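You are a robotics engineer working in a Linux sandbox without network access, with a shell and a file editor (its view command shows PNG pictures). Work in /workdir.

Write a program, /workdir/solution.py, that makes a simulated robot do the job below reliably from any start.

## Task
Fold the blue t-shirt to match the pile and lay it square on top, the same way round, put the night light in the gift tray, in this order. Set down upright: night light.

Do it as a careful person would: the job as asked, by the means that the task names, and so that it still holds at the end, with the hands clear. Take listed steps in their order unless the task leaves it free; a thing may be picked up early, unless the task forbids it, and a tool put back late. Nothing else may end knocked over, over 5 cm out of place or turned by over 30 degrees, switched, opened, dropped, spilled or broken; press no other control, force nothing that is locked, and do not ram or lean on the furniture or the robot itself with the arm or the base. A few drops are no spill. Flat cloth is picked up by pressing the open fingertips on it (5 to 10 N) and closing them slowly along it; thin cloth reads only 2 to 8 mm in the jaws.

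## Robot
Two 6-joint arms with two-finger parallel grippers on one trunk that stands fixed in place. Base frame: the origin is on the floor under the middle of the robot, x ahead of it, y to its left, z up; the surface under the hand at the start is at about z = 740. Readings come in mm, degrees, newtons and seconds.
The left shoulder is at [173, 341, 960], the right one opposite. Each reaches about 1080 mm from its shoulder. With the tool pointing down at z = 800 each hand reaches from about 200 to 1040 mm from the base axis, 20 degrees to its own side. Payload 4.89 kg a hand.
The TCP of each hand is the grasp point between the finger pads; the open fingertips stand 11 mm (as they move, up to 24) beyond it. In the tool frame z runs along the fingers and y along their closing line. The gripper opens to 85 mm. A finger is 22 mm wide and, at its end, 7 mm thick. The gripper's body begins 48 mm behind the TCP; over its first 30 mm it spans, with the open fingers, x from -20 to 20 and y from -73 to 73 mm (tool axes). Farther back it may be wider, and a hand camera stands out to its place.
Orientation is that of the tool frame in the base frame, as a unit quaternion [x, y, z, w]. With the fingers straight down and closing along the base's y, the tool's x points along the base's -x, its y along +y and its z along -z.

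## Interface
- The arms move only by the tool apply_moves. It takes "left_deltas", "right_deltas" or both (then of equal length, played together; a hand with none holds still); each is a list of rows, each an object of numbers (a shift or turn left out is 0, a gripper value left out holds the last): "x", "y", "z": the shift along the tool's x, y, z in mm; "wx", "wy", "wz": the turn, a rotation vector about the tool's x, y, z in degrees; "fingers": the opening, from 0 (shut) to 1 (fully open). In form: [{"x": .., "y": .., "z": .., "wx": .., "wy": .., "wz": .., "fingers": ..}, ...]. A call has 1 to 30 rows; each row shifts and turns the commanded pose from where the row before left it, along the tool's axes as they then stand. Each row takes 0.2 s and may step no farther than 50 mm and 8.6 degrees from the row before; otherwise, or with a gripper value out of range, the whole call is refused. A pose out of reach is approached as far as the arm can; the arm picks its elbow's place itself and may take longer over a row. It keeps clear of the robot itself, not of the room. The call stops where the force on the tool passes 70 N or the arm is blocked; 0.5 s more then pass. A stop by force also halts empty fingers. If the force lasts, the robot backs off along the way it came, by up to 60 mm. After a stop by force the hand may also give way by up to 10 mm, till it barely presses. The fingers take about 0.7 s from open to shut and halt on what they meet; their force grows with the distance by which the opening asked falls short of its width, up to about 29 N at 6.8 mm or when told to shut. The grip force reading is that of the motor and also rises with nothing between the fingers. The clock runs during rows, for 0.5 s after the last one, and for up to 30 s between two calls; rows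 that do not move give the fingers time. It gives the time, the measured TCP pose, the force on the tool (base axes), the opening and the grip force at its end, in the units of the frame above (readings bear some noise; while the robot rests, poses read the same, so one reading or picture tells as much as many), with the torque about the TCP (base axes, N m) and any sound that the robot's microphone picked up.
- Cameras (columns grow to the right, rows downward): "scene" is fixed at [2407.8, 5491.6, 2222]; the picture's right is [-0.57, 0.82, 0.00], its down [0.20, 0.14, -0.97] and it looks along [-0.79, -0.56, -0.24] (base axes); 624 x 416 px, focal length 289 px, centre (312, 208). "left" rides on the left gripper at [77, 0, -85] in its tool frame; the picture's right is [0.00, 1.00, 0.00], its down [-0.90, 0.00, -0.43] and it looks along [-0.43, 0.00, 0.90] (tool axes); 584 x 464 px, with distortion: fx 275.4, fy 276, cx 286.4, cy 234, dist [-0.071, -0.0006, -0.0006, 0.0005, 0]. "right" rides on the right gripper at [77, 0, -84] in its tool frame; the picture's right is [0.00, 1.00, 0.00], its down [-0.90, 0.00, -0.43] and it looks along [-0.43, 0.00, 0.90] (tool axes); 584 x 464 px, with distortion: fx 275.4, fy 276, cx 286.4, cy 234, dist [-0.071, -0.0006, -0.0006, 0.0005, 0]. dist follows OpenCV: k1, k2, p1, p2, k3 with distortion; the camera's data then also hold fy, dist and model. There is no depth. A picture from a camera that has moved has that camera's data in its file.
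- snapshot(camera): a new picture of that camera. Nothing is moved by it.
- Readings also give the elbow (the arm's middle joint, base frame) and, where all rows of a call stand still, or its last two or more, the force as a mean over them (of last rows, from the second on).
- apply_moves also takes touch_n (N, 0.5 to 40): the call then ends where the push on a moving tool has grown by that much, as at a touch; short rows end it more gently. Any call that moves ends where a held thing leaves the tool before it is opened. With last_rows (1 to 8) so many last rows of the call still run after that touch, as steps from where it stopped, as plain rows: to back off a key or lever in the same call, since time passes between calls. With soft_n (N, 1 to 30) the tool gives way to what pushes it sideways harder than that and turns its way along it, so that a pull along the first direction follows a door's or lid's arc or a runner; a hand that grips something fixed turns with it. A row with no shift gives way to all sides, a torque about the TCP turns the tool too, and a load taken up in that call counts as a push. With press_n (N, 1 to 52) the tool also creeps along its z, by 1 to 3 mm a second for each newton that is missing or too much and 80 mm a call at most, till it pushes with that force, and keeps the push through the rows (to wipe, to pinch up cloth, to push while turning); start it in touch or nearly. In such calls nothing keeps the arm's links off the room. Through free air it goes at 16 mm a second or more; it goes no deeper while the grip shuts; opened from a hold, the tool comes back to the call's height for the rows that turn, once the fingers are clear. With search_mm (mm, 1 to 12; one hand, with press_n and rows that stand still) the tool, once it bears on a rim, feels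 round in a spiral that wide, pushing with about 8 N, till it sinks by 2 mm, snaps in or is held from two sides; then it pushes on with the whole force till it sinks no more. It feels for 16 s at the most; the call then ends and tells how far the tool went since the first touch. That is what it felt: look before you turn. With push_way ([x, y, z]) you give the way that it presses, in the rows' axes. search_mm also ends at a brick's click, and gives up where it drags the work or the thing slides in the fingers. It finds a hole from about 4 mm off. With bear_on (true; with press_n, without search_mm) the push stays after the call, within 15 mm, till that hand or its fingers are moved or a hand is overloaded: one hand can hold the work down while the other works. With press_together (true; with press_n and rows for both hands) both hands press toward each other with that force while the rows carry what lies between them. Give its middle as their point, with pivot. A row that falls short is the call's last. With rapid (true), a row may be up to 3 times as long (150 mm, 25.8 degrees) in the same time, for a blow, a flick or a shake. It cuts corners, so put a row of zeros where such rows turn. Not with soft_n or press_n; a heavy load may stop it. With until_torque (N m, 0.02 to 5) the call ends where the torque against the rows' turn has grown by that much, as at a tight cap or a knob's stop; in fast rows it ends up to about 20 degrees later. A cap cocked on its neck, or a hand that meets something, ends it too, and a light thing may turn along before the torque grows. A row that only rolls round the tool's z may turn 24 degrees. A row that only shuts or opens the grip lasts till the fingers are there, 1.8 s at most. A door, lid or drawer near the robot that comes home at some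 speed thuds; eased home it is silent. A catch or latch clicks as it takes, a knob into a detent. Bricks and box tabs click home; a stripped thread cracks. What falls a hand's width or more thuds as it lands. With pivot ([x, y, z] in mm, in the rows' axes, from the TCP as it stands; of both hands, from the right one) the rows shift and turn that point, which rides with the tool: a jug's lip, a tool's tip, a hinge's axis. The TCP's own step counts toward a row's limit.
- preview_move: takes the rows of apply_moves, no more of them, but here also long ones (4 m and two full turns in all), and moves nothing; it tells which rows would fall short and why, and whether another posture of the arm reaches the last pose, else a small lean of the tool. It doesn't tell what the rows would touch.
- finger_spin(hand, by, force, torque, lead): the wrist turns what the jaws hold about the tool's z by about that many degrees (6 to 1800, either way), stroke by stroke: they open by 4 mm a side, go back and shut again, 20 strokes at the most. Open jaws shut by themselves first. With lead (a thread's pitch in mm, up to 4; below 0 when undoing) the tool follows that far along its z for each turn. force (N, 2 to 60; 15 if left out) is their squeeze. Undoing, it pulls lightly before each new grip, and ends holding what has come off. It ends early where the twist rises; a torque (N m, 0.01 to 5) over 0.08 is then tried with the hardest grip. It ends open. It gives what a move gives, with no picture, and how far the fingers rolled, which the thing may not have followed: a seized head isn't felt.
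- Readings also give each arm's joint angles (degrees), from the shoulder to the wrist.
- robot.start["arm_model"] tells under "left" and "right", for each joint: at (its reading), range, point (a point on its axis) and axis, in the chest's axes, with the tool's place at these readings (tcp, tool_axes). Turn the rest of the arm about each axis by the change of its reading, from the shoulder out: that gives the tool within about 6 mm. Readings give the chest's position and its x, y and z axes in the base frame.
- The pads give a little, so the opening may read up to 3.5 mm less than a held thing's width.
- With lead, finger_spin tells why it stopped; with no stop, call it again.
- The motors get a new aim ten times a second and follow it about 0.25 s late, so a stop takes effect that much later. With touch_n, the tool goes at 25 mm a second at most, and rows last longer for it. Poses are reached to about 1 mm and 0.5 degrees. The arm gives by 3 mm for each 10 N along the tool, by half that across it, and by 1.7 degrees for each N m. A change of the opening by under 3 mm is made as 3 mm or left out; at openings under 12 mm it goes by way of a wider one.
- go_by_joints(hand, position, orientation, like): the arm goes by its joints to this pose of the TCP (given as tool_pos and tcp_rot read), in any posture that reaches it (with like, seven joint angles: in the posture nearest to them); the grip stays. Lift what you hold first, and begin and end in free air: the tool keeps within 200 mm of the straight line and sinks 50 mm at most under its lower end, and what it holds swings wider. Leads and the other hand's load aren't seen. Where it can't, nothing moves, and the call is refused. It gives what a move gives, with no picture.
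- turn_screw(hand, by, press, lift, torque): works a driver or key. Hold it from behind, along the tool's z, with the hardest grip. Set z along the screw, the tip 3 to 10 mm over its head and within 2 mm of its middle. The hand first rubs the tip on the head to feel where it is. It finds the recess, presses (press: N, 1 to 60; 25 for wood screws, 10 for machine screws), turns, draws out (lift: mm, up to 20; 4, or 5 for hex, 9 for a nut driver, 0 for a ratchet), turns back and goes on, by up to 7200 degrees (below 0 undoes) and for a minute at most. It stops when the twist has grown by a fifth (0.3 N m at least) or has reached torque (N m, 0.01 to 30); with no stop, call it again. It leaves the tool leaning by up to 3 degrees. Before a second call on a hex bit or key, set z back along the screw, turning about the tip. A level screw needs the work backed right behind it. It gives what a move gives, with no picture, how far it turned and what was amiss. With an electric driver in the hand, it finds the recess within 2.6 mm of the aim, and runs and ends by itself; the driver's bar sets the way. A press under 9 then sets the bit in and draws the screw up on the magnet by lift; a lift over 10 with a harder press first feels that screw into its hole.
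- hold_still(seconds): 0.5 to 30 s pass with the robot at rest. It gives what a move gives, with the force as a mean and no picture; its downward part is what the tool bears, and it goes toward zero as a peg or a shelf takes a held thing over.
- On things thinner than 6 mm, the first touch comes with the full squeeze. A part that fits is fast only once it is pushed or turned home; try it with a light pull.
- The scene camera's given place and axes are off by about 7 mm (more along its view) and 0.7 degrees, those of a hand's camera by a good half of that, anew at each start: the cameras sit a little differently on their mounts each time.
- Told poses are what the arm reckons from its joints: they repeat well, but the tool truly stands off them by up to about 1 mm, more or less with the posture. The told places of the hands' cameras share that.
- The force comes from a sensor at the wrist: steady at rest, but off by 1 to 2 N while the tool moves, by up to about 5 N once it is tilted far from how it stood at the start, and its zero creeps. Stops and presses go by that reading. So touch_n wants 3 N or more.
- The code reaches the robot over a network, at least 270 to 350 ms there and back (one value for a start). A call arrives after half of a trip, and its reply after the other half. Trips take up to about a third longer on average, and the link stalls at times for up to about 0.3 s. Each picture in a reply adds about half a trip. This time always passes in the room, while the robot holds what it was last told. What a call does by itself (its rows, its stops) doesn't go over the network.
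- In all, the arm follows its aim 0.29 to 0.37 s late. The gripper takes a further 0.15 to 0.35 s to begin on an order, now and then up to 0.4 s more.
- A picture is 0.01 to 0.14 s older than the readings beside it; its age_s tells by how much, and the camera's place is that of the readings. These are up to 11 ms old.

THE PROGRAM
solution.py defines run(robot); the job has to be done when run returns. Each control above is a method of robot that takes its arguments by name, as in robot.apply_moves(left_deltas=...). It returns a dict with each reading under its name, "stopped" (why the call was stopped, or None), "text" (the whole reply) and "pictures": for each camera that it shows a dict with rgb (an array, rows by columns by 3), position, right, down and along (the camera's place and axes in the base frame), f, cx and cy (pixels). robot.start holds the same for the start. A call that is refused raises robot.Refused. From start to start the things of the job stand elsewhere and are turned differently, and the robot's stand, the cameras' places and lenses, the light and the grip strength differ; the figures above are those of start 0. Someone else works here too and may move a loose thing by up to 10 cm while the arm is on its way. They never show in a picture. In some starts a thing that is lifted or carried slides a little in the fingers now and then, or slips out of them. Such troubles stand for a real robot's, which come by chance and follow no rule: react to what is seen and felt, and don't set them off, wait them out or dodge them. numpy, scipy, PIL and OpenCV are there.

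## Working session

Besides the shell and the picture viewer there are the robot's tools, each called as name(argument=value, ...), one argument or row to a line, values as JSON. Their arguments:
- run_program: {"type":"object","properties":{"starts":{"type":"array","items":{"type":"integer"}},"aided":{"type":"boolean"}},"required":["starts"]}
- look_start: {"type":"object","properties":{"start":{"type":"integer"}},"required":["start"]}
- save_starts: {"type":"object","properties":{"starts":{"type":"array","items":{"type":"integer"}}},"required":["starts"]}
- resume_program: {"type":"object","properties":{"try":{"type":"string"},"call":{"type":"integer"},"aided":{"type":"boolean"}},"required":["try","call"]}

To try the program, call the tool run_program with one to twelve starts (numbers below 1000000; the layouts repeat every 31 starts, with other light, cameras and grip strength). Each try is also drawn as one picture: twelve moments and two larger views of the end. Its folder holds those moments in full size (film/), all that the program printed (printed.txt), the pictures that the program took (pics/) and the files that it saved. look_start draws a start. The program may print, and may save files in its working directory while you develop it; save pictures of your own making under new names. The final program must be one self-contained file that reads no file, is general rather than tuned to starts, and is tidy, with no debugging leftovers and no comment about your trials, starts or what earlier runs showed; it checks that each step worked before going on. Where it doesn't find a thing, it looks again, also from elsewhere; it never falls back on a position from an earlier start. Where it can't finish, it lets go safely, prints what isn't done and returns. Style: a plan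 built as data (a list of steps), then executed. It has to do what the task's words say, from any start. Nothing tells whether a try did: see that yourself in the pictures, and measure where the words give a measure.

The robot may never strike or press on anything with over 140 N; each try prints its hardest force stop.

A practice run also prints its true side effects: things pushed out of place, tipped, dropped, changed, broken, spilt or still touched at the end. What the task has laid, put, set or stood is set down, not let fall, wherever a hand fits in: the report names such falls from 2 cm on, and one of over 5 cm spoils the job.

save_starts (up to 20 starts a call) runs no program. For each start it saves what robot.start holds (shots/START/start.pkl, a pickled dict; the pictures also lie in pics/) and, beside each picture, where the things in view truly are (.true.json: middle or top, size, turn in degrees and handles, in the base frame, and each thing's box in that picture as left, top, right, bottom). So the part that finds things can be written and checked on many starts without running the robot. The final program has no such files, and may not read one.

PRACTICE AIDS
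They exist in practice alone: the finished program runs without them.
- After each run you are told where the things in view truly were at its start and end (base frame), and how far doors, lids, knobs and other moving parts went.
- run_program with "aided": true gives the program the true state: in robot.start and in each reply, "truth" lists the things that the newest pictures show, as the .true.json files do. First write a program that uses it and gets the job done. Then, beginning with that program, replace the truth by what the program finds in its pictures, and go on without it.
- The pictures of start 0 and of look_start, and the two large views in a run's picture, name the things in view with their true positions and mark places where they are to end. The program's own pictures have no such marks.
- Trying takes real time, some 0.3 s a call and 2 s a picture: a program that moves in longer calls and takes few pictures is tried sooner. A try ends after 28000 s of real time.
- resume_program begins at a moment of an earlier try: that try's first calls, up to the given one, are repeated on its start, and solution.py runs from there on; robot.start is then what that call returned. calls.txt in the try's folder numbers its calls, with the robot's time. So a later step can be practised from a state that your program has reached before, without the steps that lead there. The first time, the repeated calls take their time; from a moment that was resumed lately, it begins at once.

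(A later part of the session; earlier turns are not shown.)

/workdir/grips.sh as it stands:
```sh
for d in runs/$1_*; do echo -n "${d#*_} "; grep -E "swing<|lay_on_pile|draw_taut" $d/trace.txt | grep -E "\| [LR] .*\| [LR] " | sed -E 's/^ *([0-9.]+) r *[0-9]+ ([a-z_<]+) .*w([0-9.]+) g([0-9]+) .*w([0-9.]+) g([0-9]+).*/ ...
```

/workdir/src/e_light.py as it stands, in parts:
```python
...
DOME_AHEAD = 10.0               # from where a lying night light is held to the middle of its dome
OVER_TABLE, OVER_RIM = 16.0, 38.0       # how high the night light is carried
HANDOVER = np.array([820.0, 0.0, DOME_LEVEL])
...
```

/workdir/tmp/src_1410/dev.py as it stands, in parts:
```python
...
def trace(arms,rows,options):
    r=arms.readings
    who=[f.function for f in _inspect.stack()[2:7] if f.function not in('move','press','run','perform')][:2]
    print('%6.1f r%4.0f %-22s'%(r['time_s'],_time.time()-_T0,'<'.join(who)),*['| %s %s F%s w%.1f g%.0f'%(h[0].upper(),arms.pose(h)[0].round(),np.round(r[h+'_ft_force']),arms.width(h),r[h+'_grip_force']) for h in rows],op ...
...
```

```bash
cd /workdir; cat > lt.sh <<'E'
cat runs/$1/printed.txt; awk '/######## go/{f=1} /######## [^g]/{f=0;print} /HARNESS/{print} f' runs/$1/trace.txt | grep -vE "park<|rise<|look<|overviews|^   dome \[|^   tray|set_jaws<let_go|set_jaws<set_down|w(70|58|76|57|75)\.. g0 *$" | sed -E 's/ r *[0-9]+ / /; s/stopped in row.*/STOP/; s/\{.touch_n.: (.)\}/t\1/; s/ +/ /g' | uniq | cut -c1-130
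E
bash lt.sh 051_start99
```

```text
Done.
have the night light upright: the right hand lost its hold
Done.
Done.
Done.
 ######## (951, -391) -110
 ######## go
 == have the night light upright
 TRUE [957.0, -385.0, 760.0] yaw -93.0 tilt 94
 foot 240 table 197
 light [ 948.9 -391.3 760. ] 627 fallen 225
 TRUE [957.0, -385.0, 760.0] yaw -93.0 tilt 94
 612.9 take_light<fetch_fallen_light | R [ 958. -381. 750.] F[ 1. -0. 1.] w58.0 g0 t6 
 615.1 set_jaws<take_light | R [ 958. -381. 750.] F[ 1. -0. 1.] w40.5 g20 
 621.6 carry<fetch_fallen_light | R [529. -81. 767.] F[ 0. -1. -0.] w40.5 g20 
 623.4 set_down<fetch_fallen_light | R [529. -81. 755.] F[-0. -0. 0.] w40.5 g20 t4 
 625.5 set_down<fetch_fallen_light | R [529. -81. 750.] F[-0. 0. 2.] w40.5 g20 t4 STOP
 TRUE [538.0, -94.0, 760.0] yaw -56.0 tilt 94
 foot 238 table 177
 light [528.1 -99.4 760. ] 609 fallen 204
 TRUE [538.0, -94.0, 760.0] yaw -56.0 tilt 94
 640.8 take_light<stand_light_up | R [549. -88. 753.] F[ 1. -2. 1.] w70.4 g0 t6 
 643.1 set_jaws<take_light | R [549. -88. 753.] F[ 1. -2. 1.] w40.8 g19 
 646.7 carry<stand_light_up | R [550. -88. 779.] F[-0. 1. 1.] w40.0 g18 
 648.9 set_down<stand_light_up | R [550. -88. 755.] F[-1. 2. 4.] w40.0 g18 t4 
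 650.5 set_down<stand_light_up | R [551. -88. 754.] F[-1. 3. 1.] w39.6 g18 t4 STOP
 TRUE [559.0, -84.0, 768.0] yaw -29.0 tilt 0
 foot 150 table 174
 light [560.4 -84.8 776. ] 881 fallen None
 == bring the night light within reach
 TRUE [559.0, -84.0, 768.0] yaw -29.0 tilt 0
 665.8 take_light<shift_light | R [559. -84. 750.] F[ 0. -0. -0.] w70.4 g0 t6 
 668.2 set_jaws<take_light | R [560. -84. 750.] F[ 0. -0. 0.] w39.3 g19 
 671.4 carry<shift_light | R [820. 0. 766.] F[ 0. -1. -1.] w39.3 g20 
 673.0 set_down<shift_light | R [820. 0. 755.] F[ 0. -0. -0.] w39.3 g20 t4 
 674.8 set_down<shift_light | R [820. 0. 754.] F[1. 0. 1.] w39.3 g20 t4 STOP
 TRUE [820.0, 0.0, 768.0] yaw -28.0 tilt 0
 foot 161 table 185
 light [818.8 3.6 776. ] 776 fallen None
 == stand the night light in the tray
 TRUE [820.0, 0.0, 768.0] yaw -28.0 tilt 0
 706.2 take_light<put_light_in_tray | R [819. -0. 750.] F[ 0. 0. -0.] w70.4 g0 t6 
 708.6 set_jaws<take_light | R [819. -0. 750.] F[ 0. -0. -0.] w39.3 g20 
 713.4 carry<put_light_in_tray | R [ 917. -489. 786.] F[ 0. 0. -0.] w39.3 g20 
 TRUE [918.0, -489.0, 801.0] yaw -27.0 tilt 0
 under 43 1.00
 716.3 set_down<put_light_in_tray | R [ 918. -489. 759.] F[ 1. -0. -0.] w39.3 g20 t4 
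 718.1 set_down<put_light_in_tray | R [ 918. -489. 757.] F[-0. 0. 1.] w39.3 g20 t4 STOP
 TRUE [918.0, -489.0, 772.0] yaw -27.0 tilt 0
 foot 66 table 181
 light [ 918.1 -488.7 776. ] 917 fallen None
 TRUE [918.0, -489.0, 772.0] yaw -27.0 tilt 0
 dome height 39
 ######## [ 924.9 -494.5 740. ] 50
 HARNESS the right hand lost its hold
 ######## go
 == have the night light upright
 TRUE [783.0, -21.0, 760.0] yaw -116.0 tilt 94
 foot 254 table 200
 light [775.5 -18.1 760. ] 862 fallen 156
 TRUE [783.0, -21.0, 760.0] yaw -116.0 tilt 94
 788.2 take_light<fetch_fallen_light | R [786. -22. 750.] F[ 0. 0. -0.] w58.5 g0 t6 
 790.5 set_jaws<take_light | R [786. -22. 750.] F[ 0. -0. -1.] w39.6 g20 
 794.5 carry<fetch_fallen_light | R [530. -80. 766.] F[-0. -0. 0.] w39.6 g20 
 796.1 set_down<fetch_fallen_light | R [530. -80. 755.] F[-0. -1. 1.] w39.6 g19 t4 
 798.4 set_down<fetch_fallen_light | R [530. -80. 750.] F[ 0. -1. 1.] w39.6 g19 t4 STOP
 TRUE [527.0, -83.0, 759.0] yaw -55.0 tilt 93
 foot 244 table 180
 light [517.8 -89.6 760. ] 601 fallen 207
 TRUE [527.0, -83.0, 759.0] yaw -55.0 tilt 93
 813.8 take_light<stand_light_up | R [541. -77. 752.] F[ 1. -2. 1.] w70.4 g0 t6 
 816.2 set_jaws<take_light | R [540. -77. 752.] F[ 0. -3. 0.] w40.5 g19 
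 818.1 carry<stand_light_up | R [540. -77. 778.] F[ 0. -1. -1.] w0.0 g12 STOP
 == have the night light upright
 TRUE [555.0, -74.0, 759.0] yaw -73.0 tilt 97
 foot 250 table 189
 light [545. -77.8 760. ] 629 fallen 195
 TRUE [555.0, -74.0, 759.0] yaw -73.0 tilt 97
 842.5 take_light<stand_light_up | R [567. -69. 752.] F[ 0. -3. 0.] w70.0 g0 t6 
 844.8 set_jaws<take_light | R [567. -69. 752.] F[ 0. -3. 0.] w41.1 g20 
 848.5 carry<stand_light_up | R [567. -69. 780.] F[-1. 2. 1.] w40.8 g19 
 850.9 set_down<stand_light_up | R [567. -69. 757.] F[-1. 2. 1.] w40.5 g19 t4 STOP
 TRUE [576.0, -67.0, 768.0] yaw -34.0 tilt 0
 foot 163 table 192
 light [577.1 -67.4 776. ] 882 fallen None
 == bring the night light within reach
 TRUE [576.0, -67.0, 768.0] yaw -34.0 tilt 0
 866.0 take_light<shift_light | R [577. -68. 750.] F[ 0. -1. -1.] w70.0 g0 t6 
 868.1 set_jaws<take_light | R [577. -68. 750.] F[ 0. -1. 0.] w39.6 g20 
 871.1 carry<shift_light | R [820. 1. 767.] F[-1. -0. -1.] w39.6 g20 
 872.7 set_down<shift_light | R [820. 1. 756.] F[ 1. -1. -0.] w39.6 g20 t4 
 874.6 set_down<shift_light | R [820. 1. 753.] F[ 1. -1. 1.] w39.6 g20 t4 STOP
 TRUE [820.0, 1.0, 768.0] yaw -34.0 tilt 0
 foot 172 table 198
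 light [819.2 4.5 776. ] 760 fallen None
 == stand the night light in the tray
 TRUE [820.0, 1.0, 768.0] yaw -34.0 tilt 0
 906.9 take_light<put_light_in_tray | R [820. 1. 750.] F[-0. -1. -0.] w70.4 g0 t6 
 909.3 set_jaws<take_light | R [820. 1. 750.] F[ 0. -2. 2.] w40.0 g20 
 914.2 carry<put_light_in_tray | R [ 915. -490. 787.] F[ 0. -1. -2.] w39.6 g19 
 TRUE [915.0, -490.0, 805.0] yaw -34.0 tilt 0
 under 44 1.00
 917.1 set_down<put_light_in_tray | R [ 915. -490. 759.] F[ 1. -1. -1.] w39.6 g19 t4 
 919.1 set_down<put_light_in_tray | R [ 915. -490. 754.] F[ 0. -1. 1.] w39.6 g20 t4 STOP
 TRUE [915.0, -490.0, 772.0] yaw -34.0 tilt 0
 foot 72 table 196
 light [ 915.3 -489.2 776. ] 906 fallen None
 TRUE [915.0, -490.0, 772.0] yaw -34.0 tilt 0
 dome height 39
 ######## [ 930.8 -456.6 740. ] -24
 HARNESS the right hand lost its hold
 ######## go
 == have the night light upright
 TRUE [600.0, -62.0, 768.0] yaw -30.0 tilt 0
 foot 156 table 180
 light [599.1 -62. 776. ] 814 fallen None
 == bring the night light within reach
 TRUE [600.0, -62.0, 768.0] yaw -30.0 tilt 0
 988.5 take_light<shift_light | R [600. -62. 751.] F[ 0. -0. 1.] w70.4 g0 t6 
 990.9 set_jaws<take_light | R [600. -62. 751.] F[ 0. -0. 1.] w39.6 g20 
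 993.8 carry<shift_light | R [820. -0. 766.] F[-1. -1. 3.] w38.1 g20 
 995.3 set_down<shift_light | R [821. -0. 765.] F[-0. -0. -1.] w38.1 g20 t4 STOP
 TRUE [817.0, -2.0, 768.0] yaw -37.0 tilt 0
 foot 182 table 211
 light [815.6 -0.7 776. ] 740 fallen None
 == stand the night light in the tray
 TRUE [817.0, -2.0, 768.0] yaw -37.0 tilt 0
1017.8 take_light<put_light_in_tray | R [816. -2. 750.] F[ 0. -1. 0.] w70.4 g0 t6 
1020.2 set_jaws<take_light | R [816. -2. 750.] F[ 0. -1. 0.] w40.0 g19 
1025.1 carry<put_light_in_tray | R [ 915. -490. 789.] F[ 0. -1. -1.] w40.0 g20 
 TRUE [916.0, -490.0, 807.0] yaw -37.0 tilt 1
 under 44 1.00
1028.3 set_down<put_light_in_tray | R [ 915. -490. 759.] F[ 0. -0. -0.] w40.0 g20 t4 
1030.5 set_down<put_light_in_tray | R [ 915. -490. 754.] F[ 1. -0. 1.] w40.0 g20 t4 STOP
 TRUE [916.0, -490.0, 772.0] yaw -37.0 tilt 0
 foot 72 table 197
 light [ 915.4 -489.4 776. ] 919 fallen None
 TRUE [916.0, -490.0, 772.0] yaw -37.0 tilt 0
 dome height 38
 ######## [ 947.1 -420.1 740. ] 156
 HARNESS the right hand lost its hold
 ######## go
 == have the night light upright
 TRUE [607.0, -61.0, 768.0] yaw -19.0 tilt 0
 foot 158 table 185
 light [605.7 -60.5 776. ] 819 fallen None
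 == bring the night light within reach
 TRUE [607.0, -61.0, 768.0] yaw -19.0 tilt 0
1098.8 take_light<shift_light | R [606. -61. 750.] F[-0. -1. -0.] w70.4 g0 t6 
1101.2 set_jaws<take_light | R [606. -61. 750.] F[-0. -1. -1.] w40.0 g20 
1104.0 carry<shift_light | R [820. -0. 767.] F[-0. -1. -0.] w40.0 g20 
1105.8 set_down<shift_light | R [820. -0. 754.] F[ 1. -1. -1.] w40.0 g20 t4 
1108.0 set_down<shift_light | R [820. -0. 750.] F[-0. -1. -0.] w40.0 g20 t4 STOP
 TRUE [820.0, 0.0, 768.0] yaw -20.0 tilt 0
 foot 167 table 195
 light [819.1 0.1 776. ] 792 fallen None
 == stand the night light in the tray
 TRUE [820.0, 0.0, 768.0] yaw -20.0 tilt 0
1129.7 take_light<put_light_in_tray | R [820. -0. 750.] F[-0. -1. 0.] w70.4 g0 t6 
1132.1 set_jaws<take_light | R [820. -0. 750.] F[-0. -1. 0.] w40.0 g20 
1137.1 carry<put_light_in_tray | R [ 916. -490. 789.] F[-0. -1. -1.] w36.7 g19 
 TRUE [927.0, -484.0, 791.0] yaw -10.0 tilt 0
 under 44 1.00
1140.0 set_down<put_light_in_tray | R [ 917. -491. 770.] F[ 0. -1. 0.] w36.7 g19 t4 STOP
 TRUE [928.0, -484.0, 772.0] yaw -10.0 tilt 0
 foot 74 table 190
 light [ 927.6 -483.9 776. ] 918 fallen None
 TRUE [928.0, -484.0, 772.0] yaw -10.0 tilt 0
 dome height 39
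```

```bash
cd /workdir; sed -i 's/OVER_TABLE, OVER_RIM = 16.0, 38.0 /OVER_TABLE, OVER_RIM = 16.0, 44.0 /' src/e_light.py; bash build.sh; python3 dry2.py 0 13; cat ev.py | head -40
```

```text
0 Done.
     gap 58 t 358 calls 155 cpu 16 ['sweep_up', 'pinch'] {'left': array([-161.,  106.]), 'right': array([-116.,  133.])}
13 Done.
     gap 47 t 374 calls 162 cpu 19 ['sweep_up', 'pinch'] {'left': array([-151.,   86.]), 'right': array([-123.,  126.])}
"""python3 ev.py RUN: the last TRUTH of each start in the true pile frame"""
import sys,glob,json,ast,numpy as np
for d in sorted(glob.glob('runs/%s*'%sys.argv[1]),key=lambda d:int(d.split('start')[-1])):
    n=int(d.split('start')[-1])%31
    L=[l for l in open(d+'/trace.txt') if 'TRUTH' in l]
    if not L or n>30: continue
    t=ast.literal_eval(L[-1].split('TRUTH')[1].strip())
    T=[ast.literal_eval(l.split('PILE')[1].strip()) for l in open(d+'/trace.txt') if 'PILE' in l][-2:]
    if not T: continue
    p=max([t for t in T if t['name']=='folded blue t-shirt'],key=lambda t:t['centre'][2]); a=np.radians(p['yaw']+90)
    R=np.array([[np.cos(a),-np.sin(a)],[np.sin(a),np.cos(a)]]); f=lambda P:((np.array(P)[...,:2]-p['centre'][:2])@R).round().astype(int)
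    print(d[-8:],'ctr',f(t['centre']),'corners',*f(t['corners']),'hem',*f(t['own_corners'][:2]),'neck',f(t['neck']),t['neck'][2],'top',t['top_z'])
```

run_program(
  starts=[100,99,126,137,78,124,49,50,93,105,19,79],
  aided=true,
)

```text
start 100: the program ran to its end; ended at 432 s after 209 calls; force stops 0; side effects: none; picture: runs/052_start100/film.png
truly, at the start (base frame, mm): blue t-shirt middle [679.0, 41.0, 742.0], its own corners (two of the hem, then the upper outer ends) [[430.0, -156.0, 742.0], [409.0, 208.0, 742.0], [790.0, 323.0, 743.0], [821.0, -225.0, 743.0]], the middle of its top edge [903.0, 54.0, 742.0], 100% lying open; night light middle [782.0, 382.0, 768.0], turned -63.0 degrees; works tray top [892.0, -349.0, 744.0], turned -95.0 degrees; folded blue t-shirt middle [600.0, -375.0, 771.0], turned -88.0 degrees; folded blue t-shirt middle [598.0, -383.0, 750.0], turned -91.0 degrees; gift tray middle [892.0, -349.0, 751.0], turned -95.0 degrees
truly, at the end (base frame, mm): blue t-shirt middle [590.0, -379.0, 793.0], its own corners (two of the hem, then the upper outer ends) [[712.0, -346.0, 791.0], [715.0, -426.0, 793.0], [569.0, -350.0, 788.0], [581.0, -410.0, 794.0]], the middle of its top edge [700.0, -382.0, 789.0], 28% lying open; night light middle [893.0, -348.0, 772.0], turned -63.0 degrees; works tray top [892.0, -349.0, 744.0], turned -95.0 degrees; folded blue t-shirt middle [600.0, -375.0, 771.0], turned -88.0 degrees; folded blue t-shirt middle [598.0, -383.0, 750.0], turned -91.0 degrees
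Done.

start 99: the program ran to its end; ended at 442 s after 215 calls; force stops 0; side effects: none; picture: runs/052_start99/film.png
truly, at the start (base frame, mm): blue t-shirt middle [723.0, -110.0, 742.0], its own corners (two of the hem, then the upper outer ends) [[458.0, -285.0, 742.0], [469.0, 79.0, 742.0], [858.0, 161.0, 743.0], [842.0, -388.0, 743.0]], the middle of its top edge [947.0, -116.0, 742.0], 100% lying open; night light middle [575.0, 305.0, 768.0], turned -136.0 degrees; works tray top [915.0, -490.0, 744.0], turned -114.0 degrees; folded blue t-shirt middle [567.0, -495.0, 771.0], turned -91.0 degrees; folded blue t-shirt middle [565.0, -504.0, 750.0], turned -94.0 degrees
truly, at the end (base frame, mm): blue t-shirt middle [559.0, -495.0, 793.0], its own corners (two of the hem, then the upper outer ends) [[687.0, -453.0, 797.0], [683.0, -530.0, 792.0], [556.0, -453.0, 787.0], [556.0, -546.0, 802.0]], the middle of its top edge [673.0, -495.0, 788.0], 27% lying open; night light middle [918.0, -490.0, 772.0], turned -135.0 degrees; works tray top [915.0, -491.0, 744.0], turned -114.0 degrees; folded blue t-shirt middle [567.0, -495.0, 771.0], turned -91.0 degrees; folded blue t-shirt middle [565.0, -504.0, 750.0], turned -94.0 degrees
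Done.

start 126: the program ran to its end; ended at 461 s after 219 calls; force stops 0; side effects: none; picture: runs/052_start126/film.png
truly, at the start (base frame, mm): blue t-shirt middle [685.0, 33.0, 742.0], its own corners (two of the hem, then the upper outer ends) [[429.0, -155.0, 742.0], [422.0, 210.0, 742.0], [806.0, 310.0, 743.0], [818.0, -239.0, 743.0]], the middle of its top edge [909.0, 38.0, 742.0], 100% lying open; night light middle [786.0, 386.0, 768.0], turned -89.0 degrees; works tray top [848.0, -423.0, 744.0], turned -58.0 degrees; folded blue t-shirt middle [579.0, -359.0, 771.0], turned -78.0 degrees; folded blue t-shirt middle [581.0, -360.0, 750.0], turned -81.0 degrees
truly, at the end (base frame, mm): blue t-shirt middle [569.0, -361.0, 793.0], its own corners (two of the hem, then the upper outer ends) [[679.0, -298.0, 796.0], [693.0, -373.0, 792.0], [553.0, -342.0, 786.0], [564.0, -403.0, 791.0]], the middle of its top edge [677.0, -340.0, 787.0], 27% lying open; night light middle [851.0, -421.0, 772.0], turned -89.0 degrees; works tray top [848.0, -423.0, 744.0], turned -58.0 degrees; folded blue t-shirt middle [579.0, -359.0, 771.0], turned -78.0 degrees; folded blue t-shirt middle [581.0, -360.0, 750.0], turned -81.0 degrees
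stand the night light in the tray: the night light is not where it was
Done.

start 137: the program ran to its end; ended at 452 s after 216 calls; force stops 0; side effects: none; picture: runs/052_start137/film.png
truly, at the start (base frame, mm): blue t-shirt middle [730.0, -19.0, 742.0], its own corners (two of the hem, then the upper outer ends) [[482.0, -217.0, 742.0], [460.0, 148.0, 743.0], [836.0, 260.0, 746.0], [873.0, -285.0, 743.0]], the middle of its top edge [953.0, -5.0, 742.0], 100% lying open; night light middle [854.0, 271.0, 768.0], turned 152.0 degrees; works tray top [880.0, -491.0, 744.0], turned -70.0 degrees; folded blue t-shirt middle [639.0, -472.0, 771.0], turned -94.0 degrees; folded blue t-shirt middle [636.0, -484.0, 750.0], turned -97.0 degrees; gift tray middle [880.0, -491.0, 751.0], turned -70.0 degrees
truly, at the end (base frame, mm): blue t-shirt middle [632.0, -477.0, 793.0], its own corners (two of the hem, then the upper outer ends) [[760.0, -442.0, 792.0], [749.0, -523.0, 792.0], [608.0, -459.0, 786.0], [609.0, -506.0, 790.0]], the middle of its top edge [744.0, -493.0, 788.0], 27% lying open; night light middle [884.0, -488.0, 772.0], turned 155.0 degrees; works tray top [880.0, -491.0, 744.0], turned -70.0 degrees; folded blue t-shirt middle [639.0, -472.0, 771.0], turned -94.0 degrees; folded blue t-shirt middle [636.0, -484.0, 750.0], turned -97.0 degrees
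Done.

start 78: the program ran to its end; ended at 415 s after 201 calls; force stops 0; side effects: none; picture: runs/052_start78/film.png
truly, at the start (base frame, mm): blue t-shirt middle [723.0, -1.0, 742.0], its own corners (two of the hem, then the upper outer ends) [[461.0, -180.0, 742.0], [466.0, 184.0, 742.0], [853.0, 272.0, 743.0], [846.0, -277.0, 743.0]], the middle of its top edge [947.0, -4.0, 742.0], 100% lying open; night light middle [793.0, 416.0, 768.0], turned -71.0 degrees; works tray top [921.0, -425.0, 744.0], turned -61.0 degrees; folded blue t-shirt middle [589.0, -384.0, 771.0], turned -87.0 degrees; folded blue t-shirt middle [589.0, -390.0, 750.0], turned -89.0 degrees
truly, at the end (base frame, mm): blue t-shirt middle [576.0, -381.0, 792.0], its own corners (two of the hem, then the upper outer ends) [[693.0, -329.0, 792.0], [706.0, -413.0, 792.0], [576.0, -346.0, 786.0], [571.0, -425.0, 799.0]], the middle of its top edge [687.0, -367.0, 789.0], 28% lying open; night light middle [922.0, -423.0, 772.0], turned -72.0 degrees; works tray top [921.0, -425.0, 744.0], turned -61.0 degrees; folded blue t-shirt middle [589.0, -384.0, 771.0], turned -87.0 degrees; folded blue t-shirt middle [589.0, -390.0, 750.0], turned -89.0 degrees
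Done.

start 124: the program ran to its end; ended at 425 s after 204 calls; force stops 0; side effects: none; picture: runs/052_start124/film.png
truly, at the start (base frame, mm): blue t-shirt middle [727.0, 82.0, 742.0], its own corners (two of the hem, then the upper outer ends) [[469.0, -103.0, 742.0], [466.0, 262.0, 743.0], [852.0, 357.0, 743.0], [856.0, -191.0, 743.0]], the middle of its top edge [951.0, 84.0, 742.0], 100% lying open; night light middle [779.0, 488.0, 768.0], turned -94.0 degrees; works tray top [816.0, -315.0, 744.0], turned -102.0 degrees; folded blue t-shirt middle [588.0, -352.0, 771.0], turned -92.0 degrees; folded blue t-shirt middle [585.0, -362.0, 750.0], turned -95.0 degrees; t-shirt carton middle [1060.0, 540.0, 800.0], turned -86.0 degrees; gift tray middle [816.0, -315.0, 751.0], turned -102.0 degrees
truly, at the end (base frame, mm): blue t-shirt middle [573.0, -355.0, 792.0], its own corners (two of the hem, then the upper outer ends) [[709.0, -304.0, 792.0], [690.0, -415.0, 801.0], [557.0, -344.0, 786.0], [552.0, -386.0, 793.0]], the middle of its top edge [680.0, -354.0, 789.0], 30% lying open; night light middle [816.0, -314.0, 772.0], turned -94.0 degrees; works tray top [816.0, -315.0, 744.0], turned -102.0 degrees; folded blue t-shirt middle [588.0, -352.0, 771.0], turned -92.0 degrees; folded blue t-shirt middle [585.0, -362.0, 750.0], turned -95.0 degrees
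Done.

start 49: the program ran to its end; ended at 430 s after 201 calls; force stops 0; side effects: none; picture: runs/052_start49/film.png
truly, at the start (base frame, mm): blue t-shirt middle [722.0, 17.0, 742.0], its own corners (two of the hem, then the upper outer ends) [[474.0, -180.0, 742.0], [452.0, 184.0, 742.0], [832.0, 299.0, 743.0], [865.0, -249.0, 743.0]], the middle of its top edge [946.0, 31.0, 742.0], 100% lying open; night light middle [724.0, 392.0, 768.0], turned 164.0 degrees; works tray top [907.0, -409.0, 744.0], turned -98.0 degrees; folded blue t-shirt middle [595.0, -433.0, 771.0], turned -93.0 degrees; folded blue t-shirt middle [592.0, -445.0, 750.0], turned -96.0 degrees
truly, at the end (base frame, mm): blue t-shirt middle [584.0, -432.0, 794.0], its own corners (two of the hem, then the upper outer ends) [[705.0, -390.0, 792.0], [699.0, -475.0, 793.0], [553.0, -406.0, 787.0], [553.0, -458.0, 791.0]], the middle of its top edge [657.0, -439.0, 789.0], 27% lying open; night light middle [908.0, -409.0, 772.0], turned 164.0 degrees; works tray top [907.0, -409.0, 744.0], turned -98.0 degrees; folded blue t-shirt middle [595.0, -433.0, 771.0], turned -93.0 degrees; folded blue t-shirt middle [592.0, -445.0, 750.0], turned -96.0 degrees
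Done.

start 50: the program ran to its end; ended at 444 s after 208 calls; force stops 0; side effects: none; picture: runs/052_start50/film.png
truly, at the start (base frame, mm): blue t-shirt middle [711.0, 90.0, 742.0], its own corners (two of the hem, then the upper outer ends) [[477.0, -124.0, 742.0], [430.0, 238.0, 742.0], [802.0, 378.0, 743.0], [872.0, -166.0, 743.0]], the middle of its top edge [933.0, 118.0, 742.0], 100% lying open; night light middle [678.0, 423.0, 768.0], turned 15.0 degrees; works tray top [902.0, -339.0, 744.0], turned -67.0 degrees; folded blue t-shirt middle [592.0, -393.0, 771.0], turned -81.0 degrees; folded blue t-shirt middle [595.0, -395.0, 750.0], turned -84.0 degrees; gift tray middle [902.0, -339.0, 751.0], turned -67.0 degrees
truly, at the end (base frame, mm): blue t-shirt middle [580.0, -395.0, 793.0], its own corners (two of the hem, then the upper outer ends) [[692.0, -321.0, 793.0], [713.0, -435.0, 793.0], [563.0, -371.0, 786.0], [570.0, -425.0, 790.0]], the middle of its top edge [658.0, -378.0, 786.0], 29% lying open; night light middle [900.0, -339.0, 772.0], turned 14.0 degrees; works tray top [902.0, -339.0, 744.0], turned -67.0 degrees; folded blue t-shirt middle [593.0, -393.0, 771.0], turned -81.0 degrees; folded blue t-shirt middle [595.0, -395.0, 750.0], turned -84.0 degrees
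Done.

start 93: the program ran to its end; ended at 431 s after 200 calls; force stops 0; side effects: none; picture: runs/052_start93/film.png
truly, at the start (base frame, mm): blue t-shirt middle [727.0, 82.0, 742.0], its own corners (two of the hem, then the upper outer ends) [[469.0, -103.0, 742.0], [466.0, 262.0, 743.0], [852.0, 357.0, 743.0], [856.0, -191.0, 743.0]], the middle of its top edge [951.0, 84.0, 742.0], 100% lying open; night light middle [779.0, 488.0, 768.0], turned -94.0 degrees; works tray top [816.0, -315.0, 744.0], turned -102.0 degrees; folded blue t-shirt middle [588.0, -352.0, 771.0], turned -92.0 degrees; folded blue t-shirt middle [585.0, -362.0, 750.0], turned -95.0 degrees; gift tray middle [816.0, -315.0, 751.0], turned -102.0 degrees
truly, at the end (base frame, mm): blue t-shirt middle [578.0, -348.0, 794.0], its own corners (two of the hem, then the upper outer ends) [[708.0, -310.0, 793.0], [698.0, -393.0, 791.0], [547.0, -334.0, 786.0], [549.0, -378.0, 795.0]], the middle of its top edge [677.0, -346.0, 789.0], 28% lying open; night light middle [817.0, -314.0, 772.0], turned -94.0 degrees; works tray top [816.0, -315.0, 744.0], turned -102.0 degrees; folded blue t-shirt middle [588.0, -352.0, 771.0], turned -92.0 degrees; folded blue t-shirt middle [585.0, -362.0, 750.0], turned -95.0 degrees
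Done.

start 105: the program ran to its end; ended at 463 s after 223 calls; force stops 0; side effects: none; picture: runs/052_start105/film.png
truly, at the start (base frame, mm): blue t-shirt middle [790.0, -120.0, 742.0], its own corners (two of the hem, then the upper outer ends) [[538.0, -312.0, 742.0], [523.0, 52.0, 742.0], [906.0, 160.0, 743.0], [928.0, -389.0, 743.0]], the middle of its top edge [1014.0, -111.0, 742.0], 100% lying open; works tray top [881.0, -533.0, 744.0], turned -71.0 degrees; folded blue t-shirt middle [615.0, -566.0, 771.0], turned -90.0 degrees; folded blue t-shirt middle [613.0, -575.0, 750.0], turned -92.0 degrees
truly, at the end (base frame, mm): blue t-shirt middle [612.0, -569.0, 792.0], its own corners (two of the hem, then the upper outer ends) [[746.0, -515.0, 792.0], [728.0, -614.0, 791.0], [600.0, -533.0, 786.0], [604.0, -613.0, 794.0]], the middle of its top edge [723.0, -568.0, 788.0], 28% lying open; night light middle [882.0, -533.0, 772.0], turned -77.0 degrees; works tray top [881.0, -533.0, 744.0], turned -71.0 degrees; folded blue t-shirt middle [615.0, -566.0, 771.0], turned -89.0 degrees; folded blue t-shirt middle [613.0, -575.0, 750.0], turned -92.0 degrees
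Done.

start 19: the program ran to its end; ended at 456 s after 215 calls; force stops 0; side effects: none; picture: runs/052_start19/film.png
truly, at the start (base frame, mm): blue t-shirt middle [711.0, 90.0, 742.0], its own corners (two of the hem, then the upper outer ends) [[477.0, -124.0, 742.0], [430.0, 238.0, 742.0], [802.0, 378.0, 743.0], [872.0, -166.0, 743.0]], the middle of its top edge [933.0, 118.0, 742.0], 100% lying open; night light middle [678.0, 423.0, 768.0], turned 15.0 degrees; works tray top [902.0, -339.0, 744.0], turned -67.0 degrees; folded blue t-shirt middle [592.0, -393.0, 771.0], turned -81.0 degrees; folded blue t-shirt middle [595.0, -395.0, 750.0], turned -84.0 degrees
truly, at the end (base frame, mm): blue t-shirt middle [581.0, -394.0, 793.0], its own corners (two of the hem, then the upper outer ends) [[694.0, -341.0, 792.0], [709.0, -420.0, 793.0], [569.0, -378.0, 786.0], [565.0, -426.0, 790.0]], the middle of its top edge [693.0, -377.0, 788.0], 28% lying open; night light middle [901.0, -340.0, 772.0], turned 14.0 degrees; works tray top [902.0, -339.0, 744.0], turned -67.0 degrees; folded blue t-shirt middle [592.0, -393.0, 771.0], turned -81.0 degrees; folded blue t-shirt middle [595.0, -395.0, 750.0], turned -84.0 degrees
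Done.

start 79: the program ran to its end; ended at 455 s after 212 calls; force stops 0; side effects: none; picture: runs/052_start79/film.png
truly, at the start (base frame, mm): blue t-shirt middle [730.0, 116.0, 742.0], its own corners (two of the hem, then the upper outer ends) [[474.0, -71.0, 742.0], [467.0, 293.0, 742.0], [852.0, 393.0, 743.0], [862.0, -156.0, 743.0]], the middle of its top edge [954.0, 120.0, 742.0], 100% lying open; night light middle [671.0, 433.0, 768.0], turned -165.0 degrees; works tray top [886.0, -355.0, 744.0], turned -101.0 degrees; folded blue t-shirt middle [575.0, -360.0, 771.0], turned -92.0 degrees; folded blue t-shirt middle [572.0, -370.0, 750.0], turned -94.0 degrees; gift tray middle [886.0, -355.0, 751.0], turned -101.0 degrees
truly, at the end (base frame, mm): blue t-shirt middle [561.0, -358.0, 793.0], its own corners (two of the hem, then the upper outer ends) [[690.0, -321.0, 793.0], [681.0, -406.0, 792.0], [548.0, -325.0, 786.0], [550.0, -396.0, 790.0]], the middle of its top edge [672.0, -361.0, 788.0], 28% lying open; night light middle [887.0, -355.0, 772.0], turned -162.0 degrees; works tray top [886.0, -355.0, 744.0], turned -101.0 degrees; folded blue t-shirt middle [575.0, -360.0, 771.0], turned -92.0 degrees; folded blue t-shirt middle [572.0, -370.0, 750.0], turned -94.0 degrees
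Done.
```

```bash
cd /workdir; bash grips.sh 052 | cut -c1-260; python3 ev.py 052; python3 fin2.py 052
```

```text
start100 3.2:21,2.0:21 3.2:19,2.4:20 3.2:21,3.2:20 3.2:21,3.2:21 6.8:17,6.4:17 6.4:16,6.4:17 6.4:16,6.4:17 6.4:16,6.4:17 6.4:17,6.4:18 6.4:17,6.4:17 6.4:17,6.4:18    pile grown by 32.0 
start105 3.2:29,3.2:26 3.2:29,2.4:28 3.2:29,3.2:29 3.2:29,3.2:29 6.0:22,6.8:18 6.0:21,6.4:18 6.0:22,6.4:18 6.0:20,6.4:18 6.0:20,6.8:18 6.0:21,6.8:19 6.0:21,6.8:18    pile grown by 28.0 
start124 2.8:40,3.2:32 2.0:31,2.4:29 3.2:41,3.2:41 3.2:41,3.2:41 6.4:17,6.0:25 6.0:17,6.0:26 6.0:17,6.0:25 6.0:17,6.0:25 6.0:16,6.0:25 6.0:17,6.0:25 6.0:17,6.0:25    pile grown by 33.0 
start126 2.8:40,3.1:39 2.8:40,3.1:40 3.1:40,2.8:40 3.1:40,2.8:40 5.9:40,5.9:40 5.9:40,5.9:40 5.9:40,5.9:40 5.9:40,5.9:40 5.9:40,5.9:40 5.9:40,5.9:41 5.9:40,5.9:39    pile grown by 31.0 
start137 2.8:42,3.2:42 2.8:42,2.0:42 3.2:42,3.2:41 3.2:42,3.2:42 5.2:41,6.0:26 4.8:42,6.0:26 4.8:42,6.0:27 4.8:42,6.0:27 4.8:42,6.0:27 4.8:41,6.0:28 4.8:42,6.4:28    pile grown by 34.0 
start19 2.5:31,2.0:42 2.8:42,2.8:36 3.2:38,2.8:43 3.2:38,2.8:42 6.5:18,6.8:19 6.5:19,6.5:18 6.5:18,6.5:19 6.5:18,6.5:18 6.8:19,6.8:19 6.8:19,6.8:19 6.8:19,6.8:19    MISSED ['left']    pile grown by 36.0 
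start49 2.1:39,2.1:39 3.1:39,2.1:39 3.1:35,3.1:39 3.1:35,3.1:39 5.2:39,5.6:39 4.9:39,5.2:39 4.9:39,5.2:39 4.9:39,5.2:39 4.9:38,5.6:39 4.9:39,5.6:39 4.9:38,5.6:38    pile grown by 32.0 
start50 3.1:22,3.1:22 3.1:22,1.7:21 3.1:19,2.3:22 3.1:19,2.3:22 6.3:17,6.3:18 6.3:17,6.3:18 6.3:17,6.3:18 6.3:17,6.3:18 6.3:17,6.3:18 6.7:18,6.3:18 6.7:18,6.3:18    pile grown by 33.0 
start78 2.9:42,1.9:42 2.9:38,1.9:42 3.2:42,3.2:42 3.2:42,3.2:42 5.8:41,6.1:41 5.8:42,6.1:42 5.8:42,6.1:41 5.8:42,6.1:42 5.8:42,6.1:42 5.8:42,6.1:42 5.8:42,6.1:42    pile grown by 35.0 
start79 2.4:33,2.4:33 3.2:33,2.8:27 3.2:33,3.2:32 3.2:32,3.2:33 6.0:33,6.0:25 6.0:33,6.0:24 6.0:33,6.0:24 6.0:33,6.0:24 6.0:33,6.0:24 6.0:32,6.0:24 6.0:33,6.0:24    pile grown by 29.0 
start93 2.9:38,3.2:38 3.2:38,2.5:38 3.2:29,3.2:38 3.2:29,3.2:38 6.1:24,5.8:37 6.1:23,5.0:38 6.1:24,5.0:37 6.1:23,5.0:38 6.1:24,5.0:38 6.1:24,5.0:38 6.1:25,5.0:38    pile grown by 42.0 
start99 3.2:20,3.6:20 3.2:20,2.7:19 3.2:20,3.2:20 3.2:20,3.2:20 7.1:11,7.1:12 6.8:10,7.1:12 6.8:10,7.1:12 6.8:10,7.1:12 6.8:10,7.7:12 6.8:10,7.7:12 6.8:10,7.7:13    pile grown by 30.0 
_start19 ctr [-11   1] corners [ 107 -108] [116  97] [-111  106] [-117  -98] hem [109  35] [111 -45] neck [102   0] 788 top 812
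_start49 ctr [-11   0] corners [ 110 -100] [110 111] [-105   99] [-100 -102] hem [108  49] [106 -36] neck [62 -3] 789 top 824
_start50 ctr [-13   0] corners [ 108 -113] [114 108] [-111  104] [-115 -100] hem [109  56] [112 -60] neck [67  5] 786 top 817
_start78 ctr [-13   4] corners [ 115 -100] [112 108] [-114  105] [-114  -98] hem [107  49] [115 -35] neck [99 12] 789 top 816
_start79 ctr [-14   2] corners [114 101] [-114  106] [-113  -98] [ 111 -107] hem [114  43] [108 -42] neck [97  2] 788 top 813
_start93 ctr [-10   4] corners [116 107] [-106  106] [-98 -96] [ 117 -103] hem [118  46] [111 -37] neck [89  9] 789 top 818
_start99 ctr [-8  0] corners [122 -96] [119 103] [-105  103] [-110 -100] hem [119  44] [117 -33] neck [106   2] 788 top 814
start100 ctr [-10  -4] corners [ 111 -116] [123  89] [-105  106] [-113  -95] hem [113  25] [113 -55] neck [100 -10] 789 top 816
start105 ctr [-3 -3] corners [124  92] [-99 109] [-102  -91] [ 115 -111] hem [132  49] [112 -50] neck [108  -4] 788 top 814
start124 ctr [-15  -4] corners [118 104] [-120  102] [-118 -102] [ 116 -107] hem [119  52] [104 -59] neck [92  1] 789 top 814
start126 ctr [-10   0] corners [ 113 -102] [120  98] [-108  104] [-113  -98] hem [110  39] [109 -37] neck [100  -2] 787 top 823
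start137 ctr [-7 -5] corners [112 100] [-102  101] [-107 -102] [ 116 -105] hem [119  38] [113 -43] neck [106 -14] 788 top 815
```

View /workdir/tmp/m1.png

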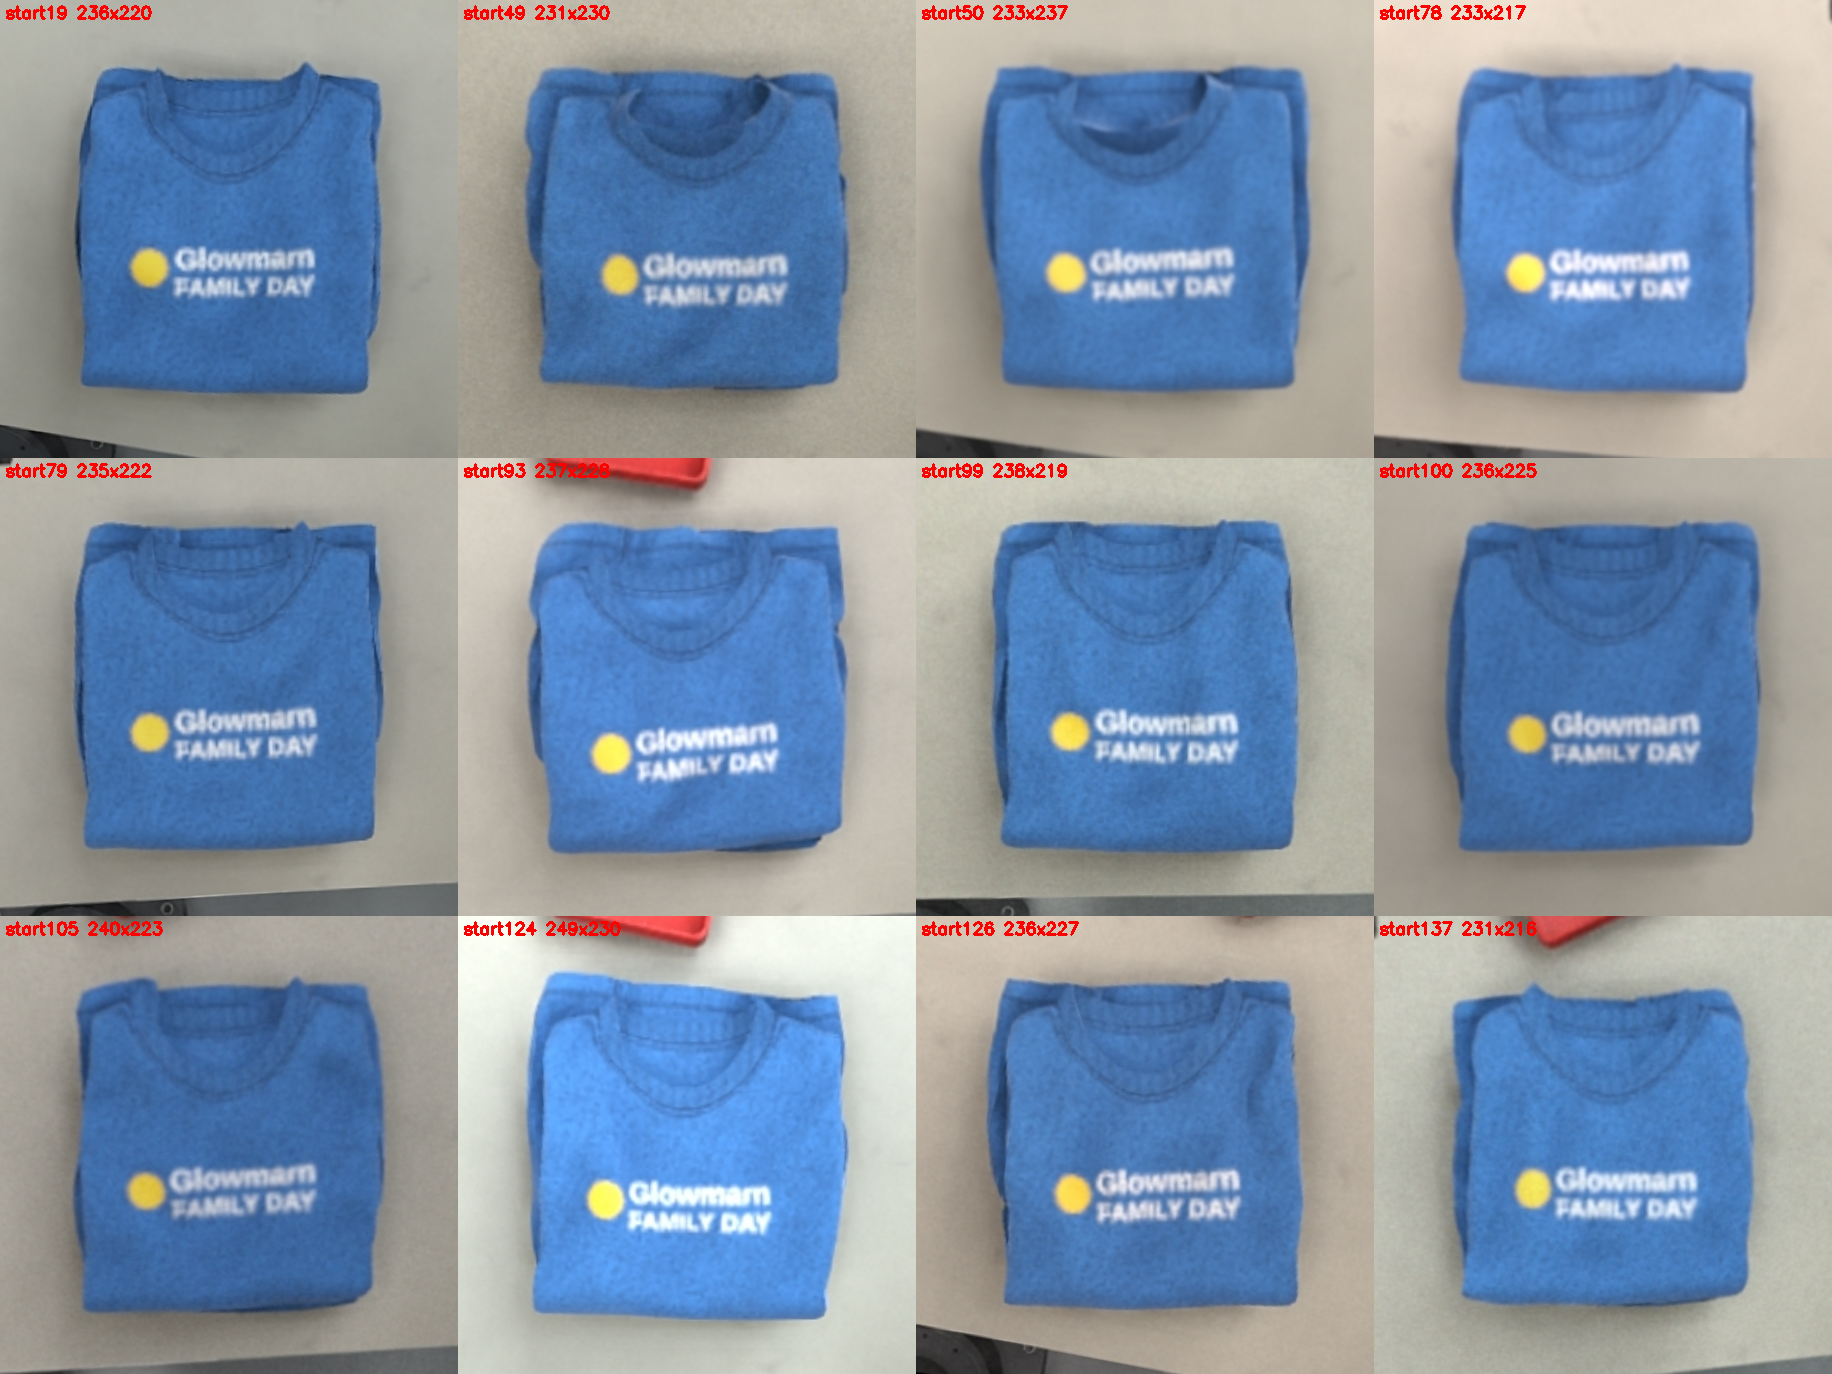

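```bash
cd /workdir; for r in 030 031 032 033 041 043 046; do python3 ev.py $r 2>/dev/null | sed -E 's/corners.*neck/neck/' | awk '{printf "%s %s; ", $1, $0}' | sed -E 's/_?start([0-9]+) _?start[0-9]+ ctr \[[^]]*\] neck/\1:/g'; echo; done; for n in 99 19 100 50; do echo "# $n"; awk '/== lay the shirt/{f=1} f' runs/052_start$n/trace.txt | grep -E "squeeze|sweep_up" | tail -n +4| sed -E 's/ r *[0-9]+ / /; s/F\[[^]]*\]//g; s/\[[^]]*\]//g; s/<sweep_up|<pinch|set_jaws<//; s/ +/ /g' | cut -c1-90; done
```

```text
32: [103  -1] 791 top 815; 38: [100  10] 787 top 812; 41: [106  11] 787 top 817; 62: [ 30 445] 742 top 774; 64: [101  12] 787 top 815; 66: [101   4] 789 top 813; 71: [94 -1] 797 top 820; 73: [104  -9] 789 top 814; 74: [101   8] 789 top 815; 75: [ 53 151] 1110 top 1194; 77: [103  -9] 788 top 813; 
43: [ 87 -12] 796 top 814; 
19: [104  -2] 790 top 815; 38: [101  13] 787 top 813; 93: [101  16] 791 top 808; 95: [99 -2] 796 top 820; 97: [94 -7] 788 top 814; 99: [107   7] 788 top 813; 100: [92 16] 788 top 812; 101: [97 -1] 788 top 816; 102: [103  -7] 788 top 812; 104: [103  -2] 787 top 812; 105: [107  -5] 788 top 814; 107: [97 -9] 787 top 813; 
47: [98 10] 790 top 814; 48: [100   5] 787 top 814; 49: [ 95 -11] 787 top 815; 50: [102   1] 788 top 811; 51: [102  -3] 791 top 812; 93: [ 90 -10] 788 top 813; 99: [103  -6] 788 top 813; 100: [100   5] 789 top 813; 108: [97  3] 787 top 816; 125: [94 -5] 787 top 813; 127: [101  -5] 788 top 812; 136: [104  -6] 788 top 814; 
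49: [100 -11] 787 top 812; 51: [96 -1] 788 top 815; 78: [102  -3] 788 top 813; 79: [95  2] 787 top 819; 81: [100  -7] 787 top 818; 99: [99 12] 788 top 814; 100: [ 2 81] 810 top 846; 124: [97  6] 787 top 815; 126: [97  5] 787 top 811; 128: [95 -3] 788 top 821; 131: [97  9] 787 top 814; 137: [ 44 -18] 792 top 832; 
# 99
 234.8 sweep_up | L w7.1 g18 | R w8.0 g11 {'press_n': 8} 
 237.6 squeeze | R w11.2 g1 
 239.1 squeeze | R w8.8 g5 
 240.9 squeeze | R w7.7 g11 
 242.1 squeeze | R w7.7 g11 
 243.9 squeeze | R w11.2 g1 
 245.7 squeeze | R w7.1 g16 
 246.8 squeeze | R w7.1 g16 
 248.0 squeeze | R w7.1 g16 
 251.4 squeeze | L w11.2 g0 | R w10.9 g1 
 253.6 squeeze | L w8.8 g3 | R w8.0 g7 
 255.1 squeeze | L w7.1 g11 | R w7.7 g12 
 256.3 squeeze | L w7.1 g11 | R w7.7 g12 
# 19
 274.1 sweep_up | L w6.8 g20 | R w7.2 g21 {'press_n': 8} 
# 100
 254.4 sweep_up | L w7.2 g18 | R w6.8 g18 {'press_n': 8} 
# 50
 263.5 sweep_up | L w7.1 g19 | R w6.7 g19 {'press_n': 8} 
```

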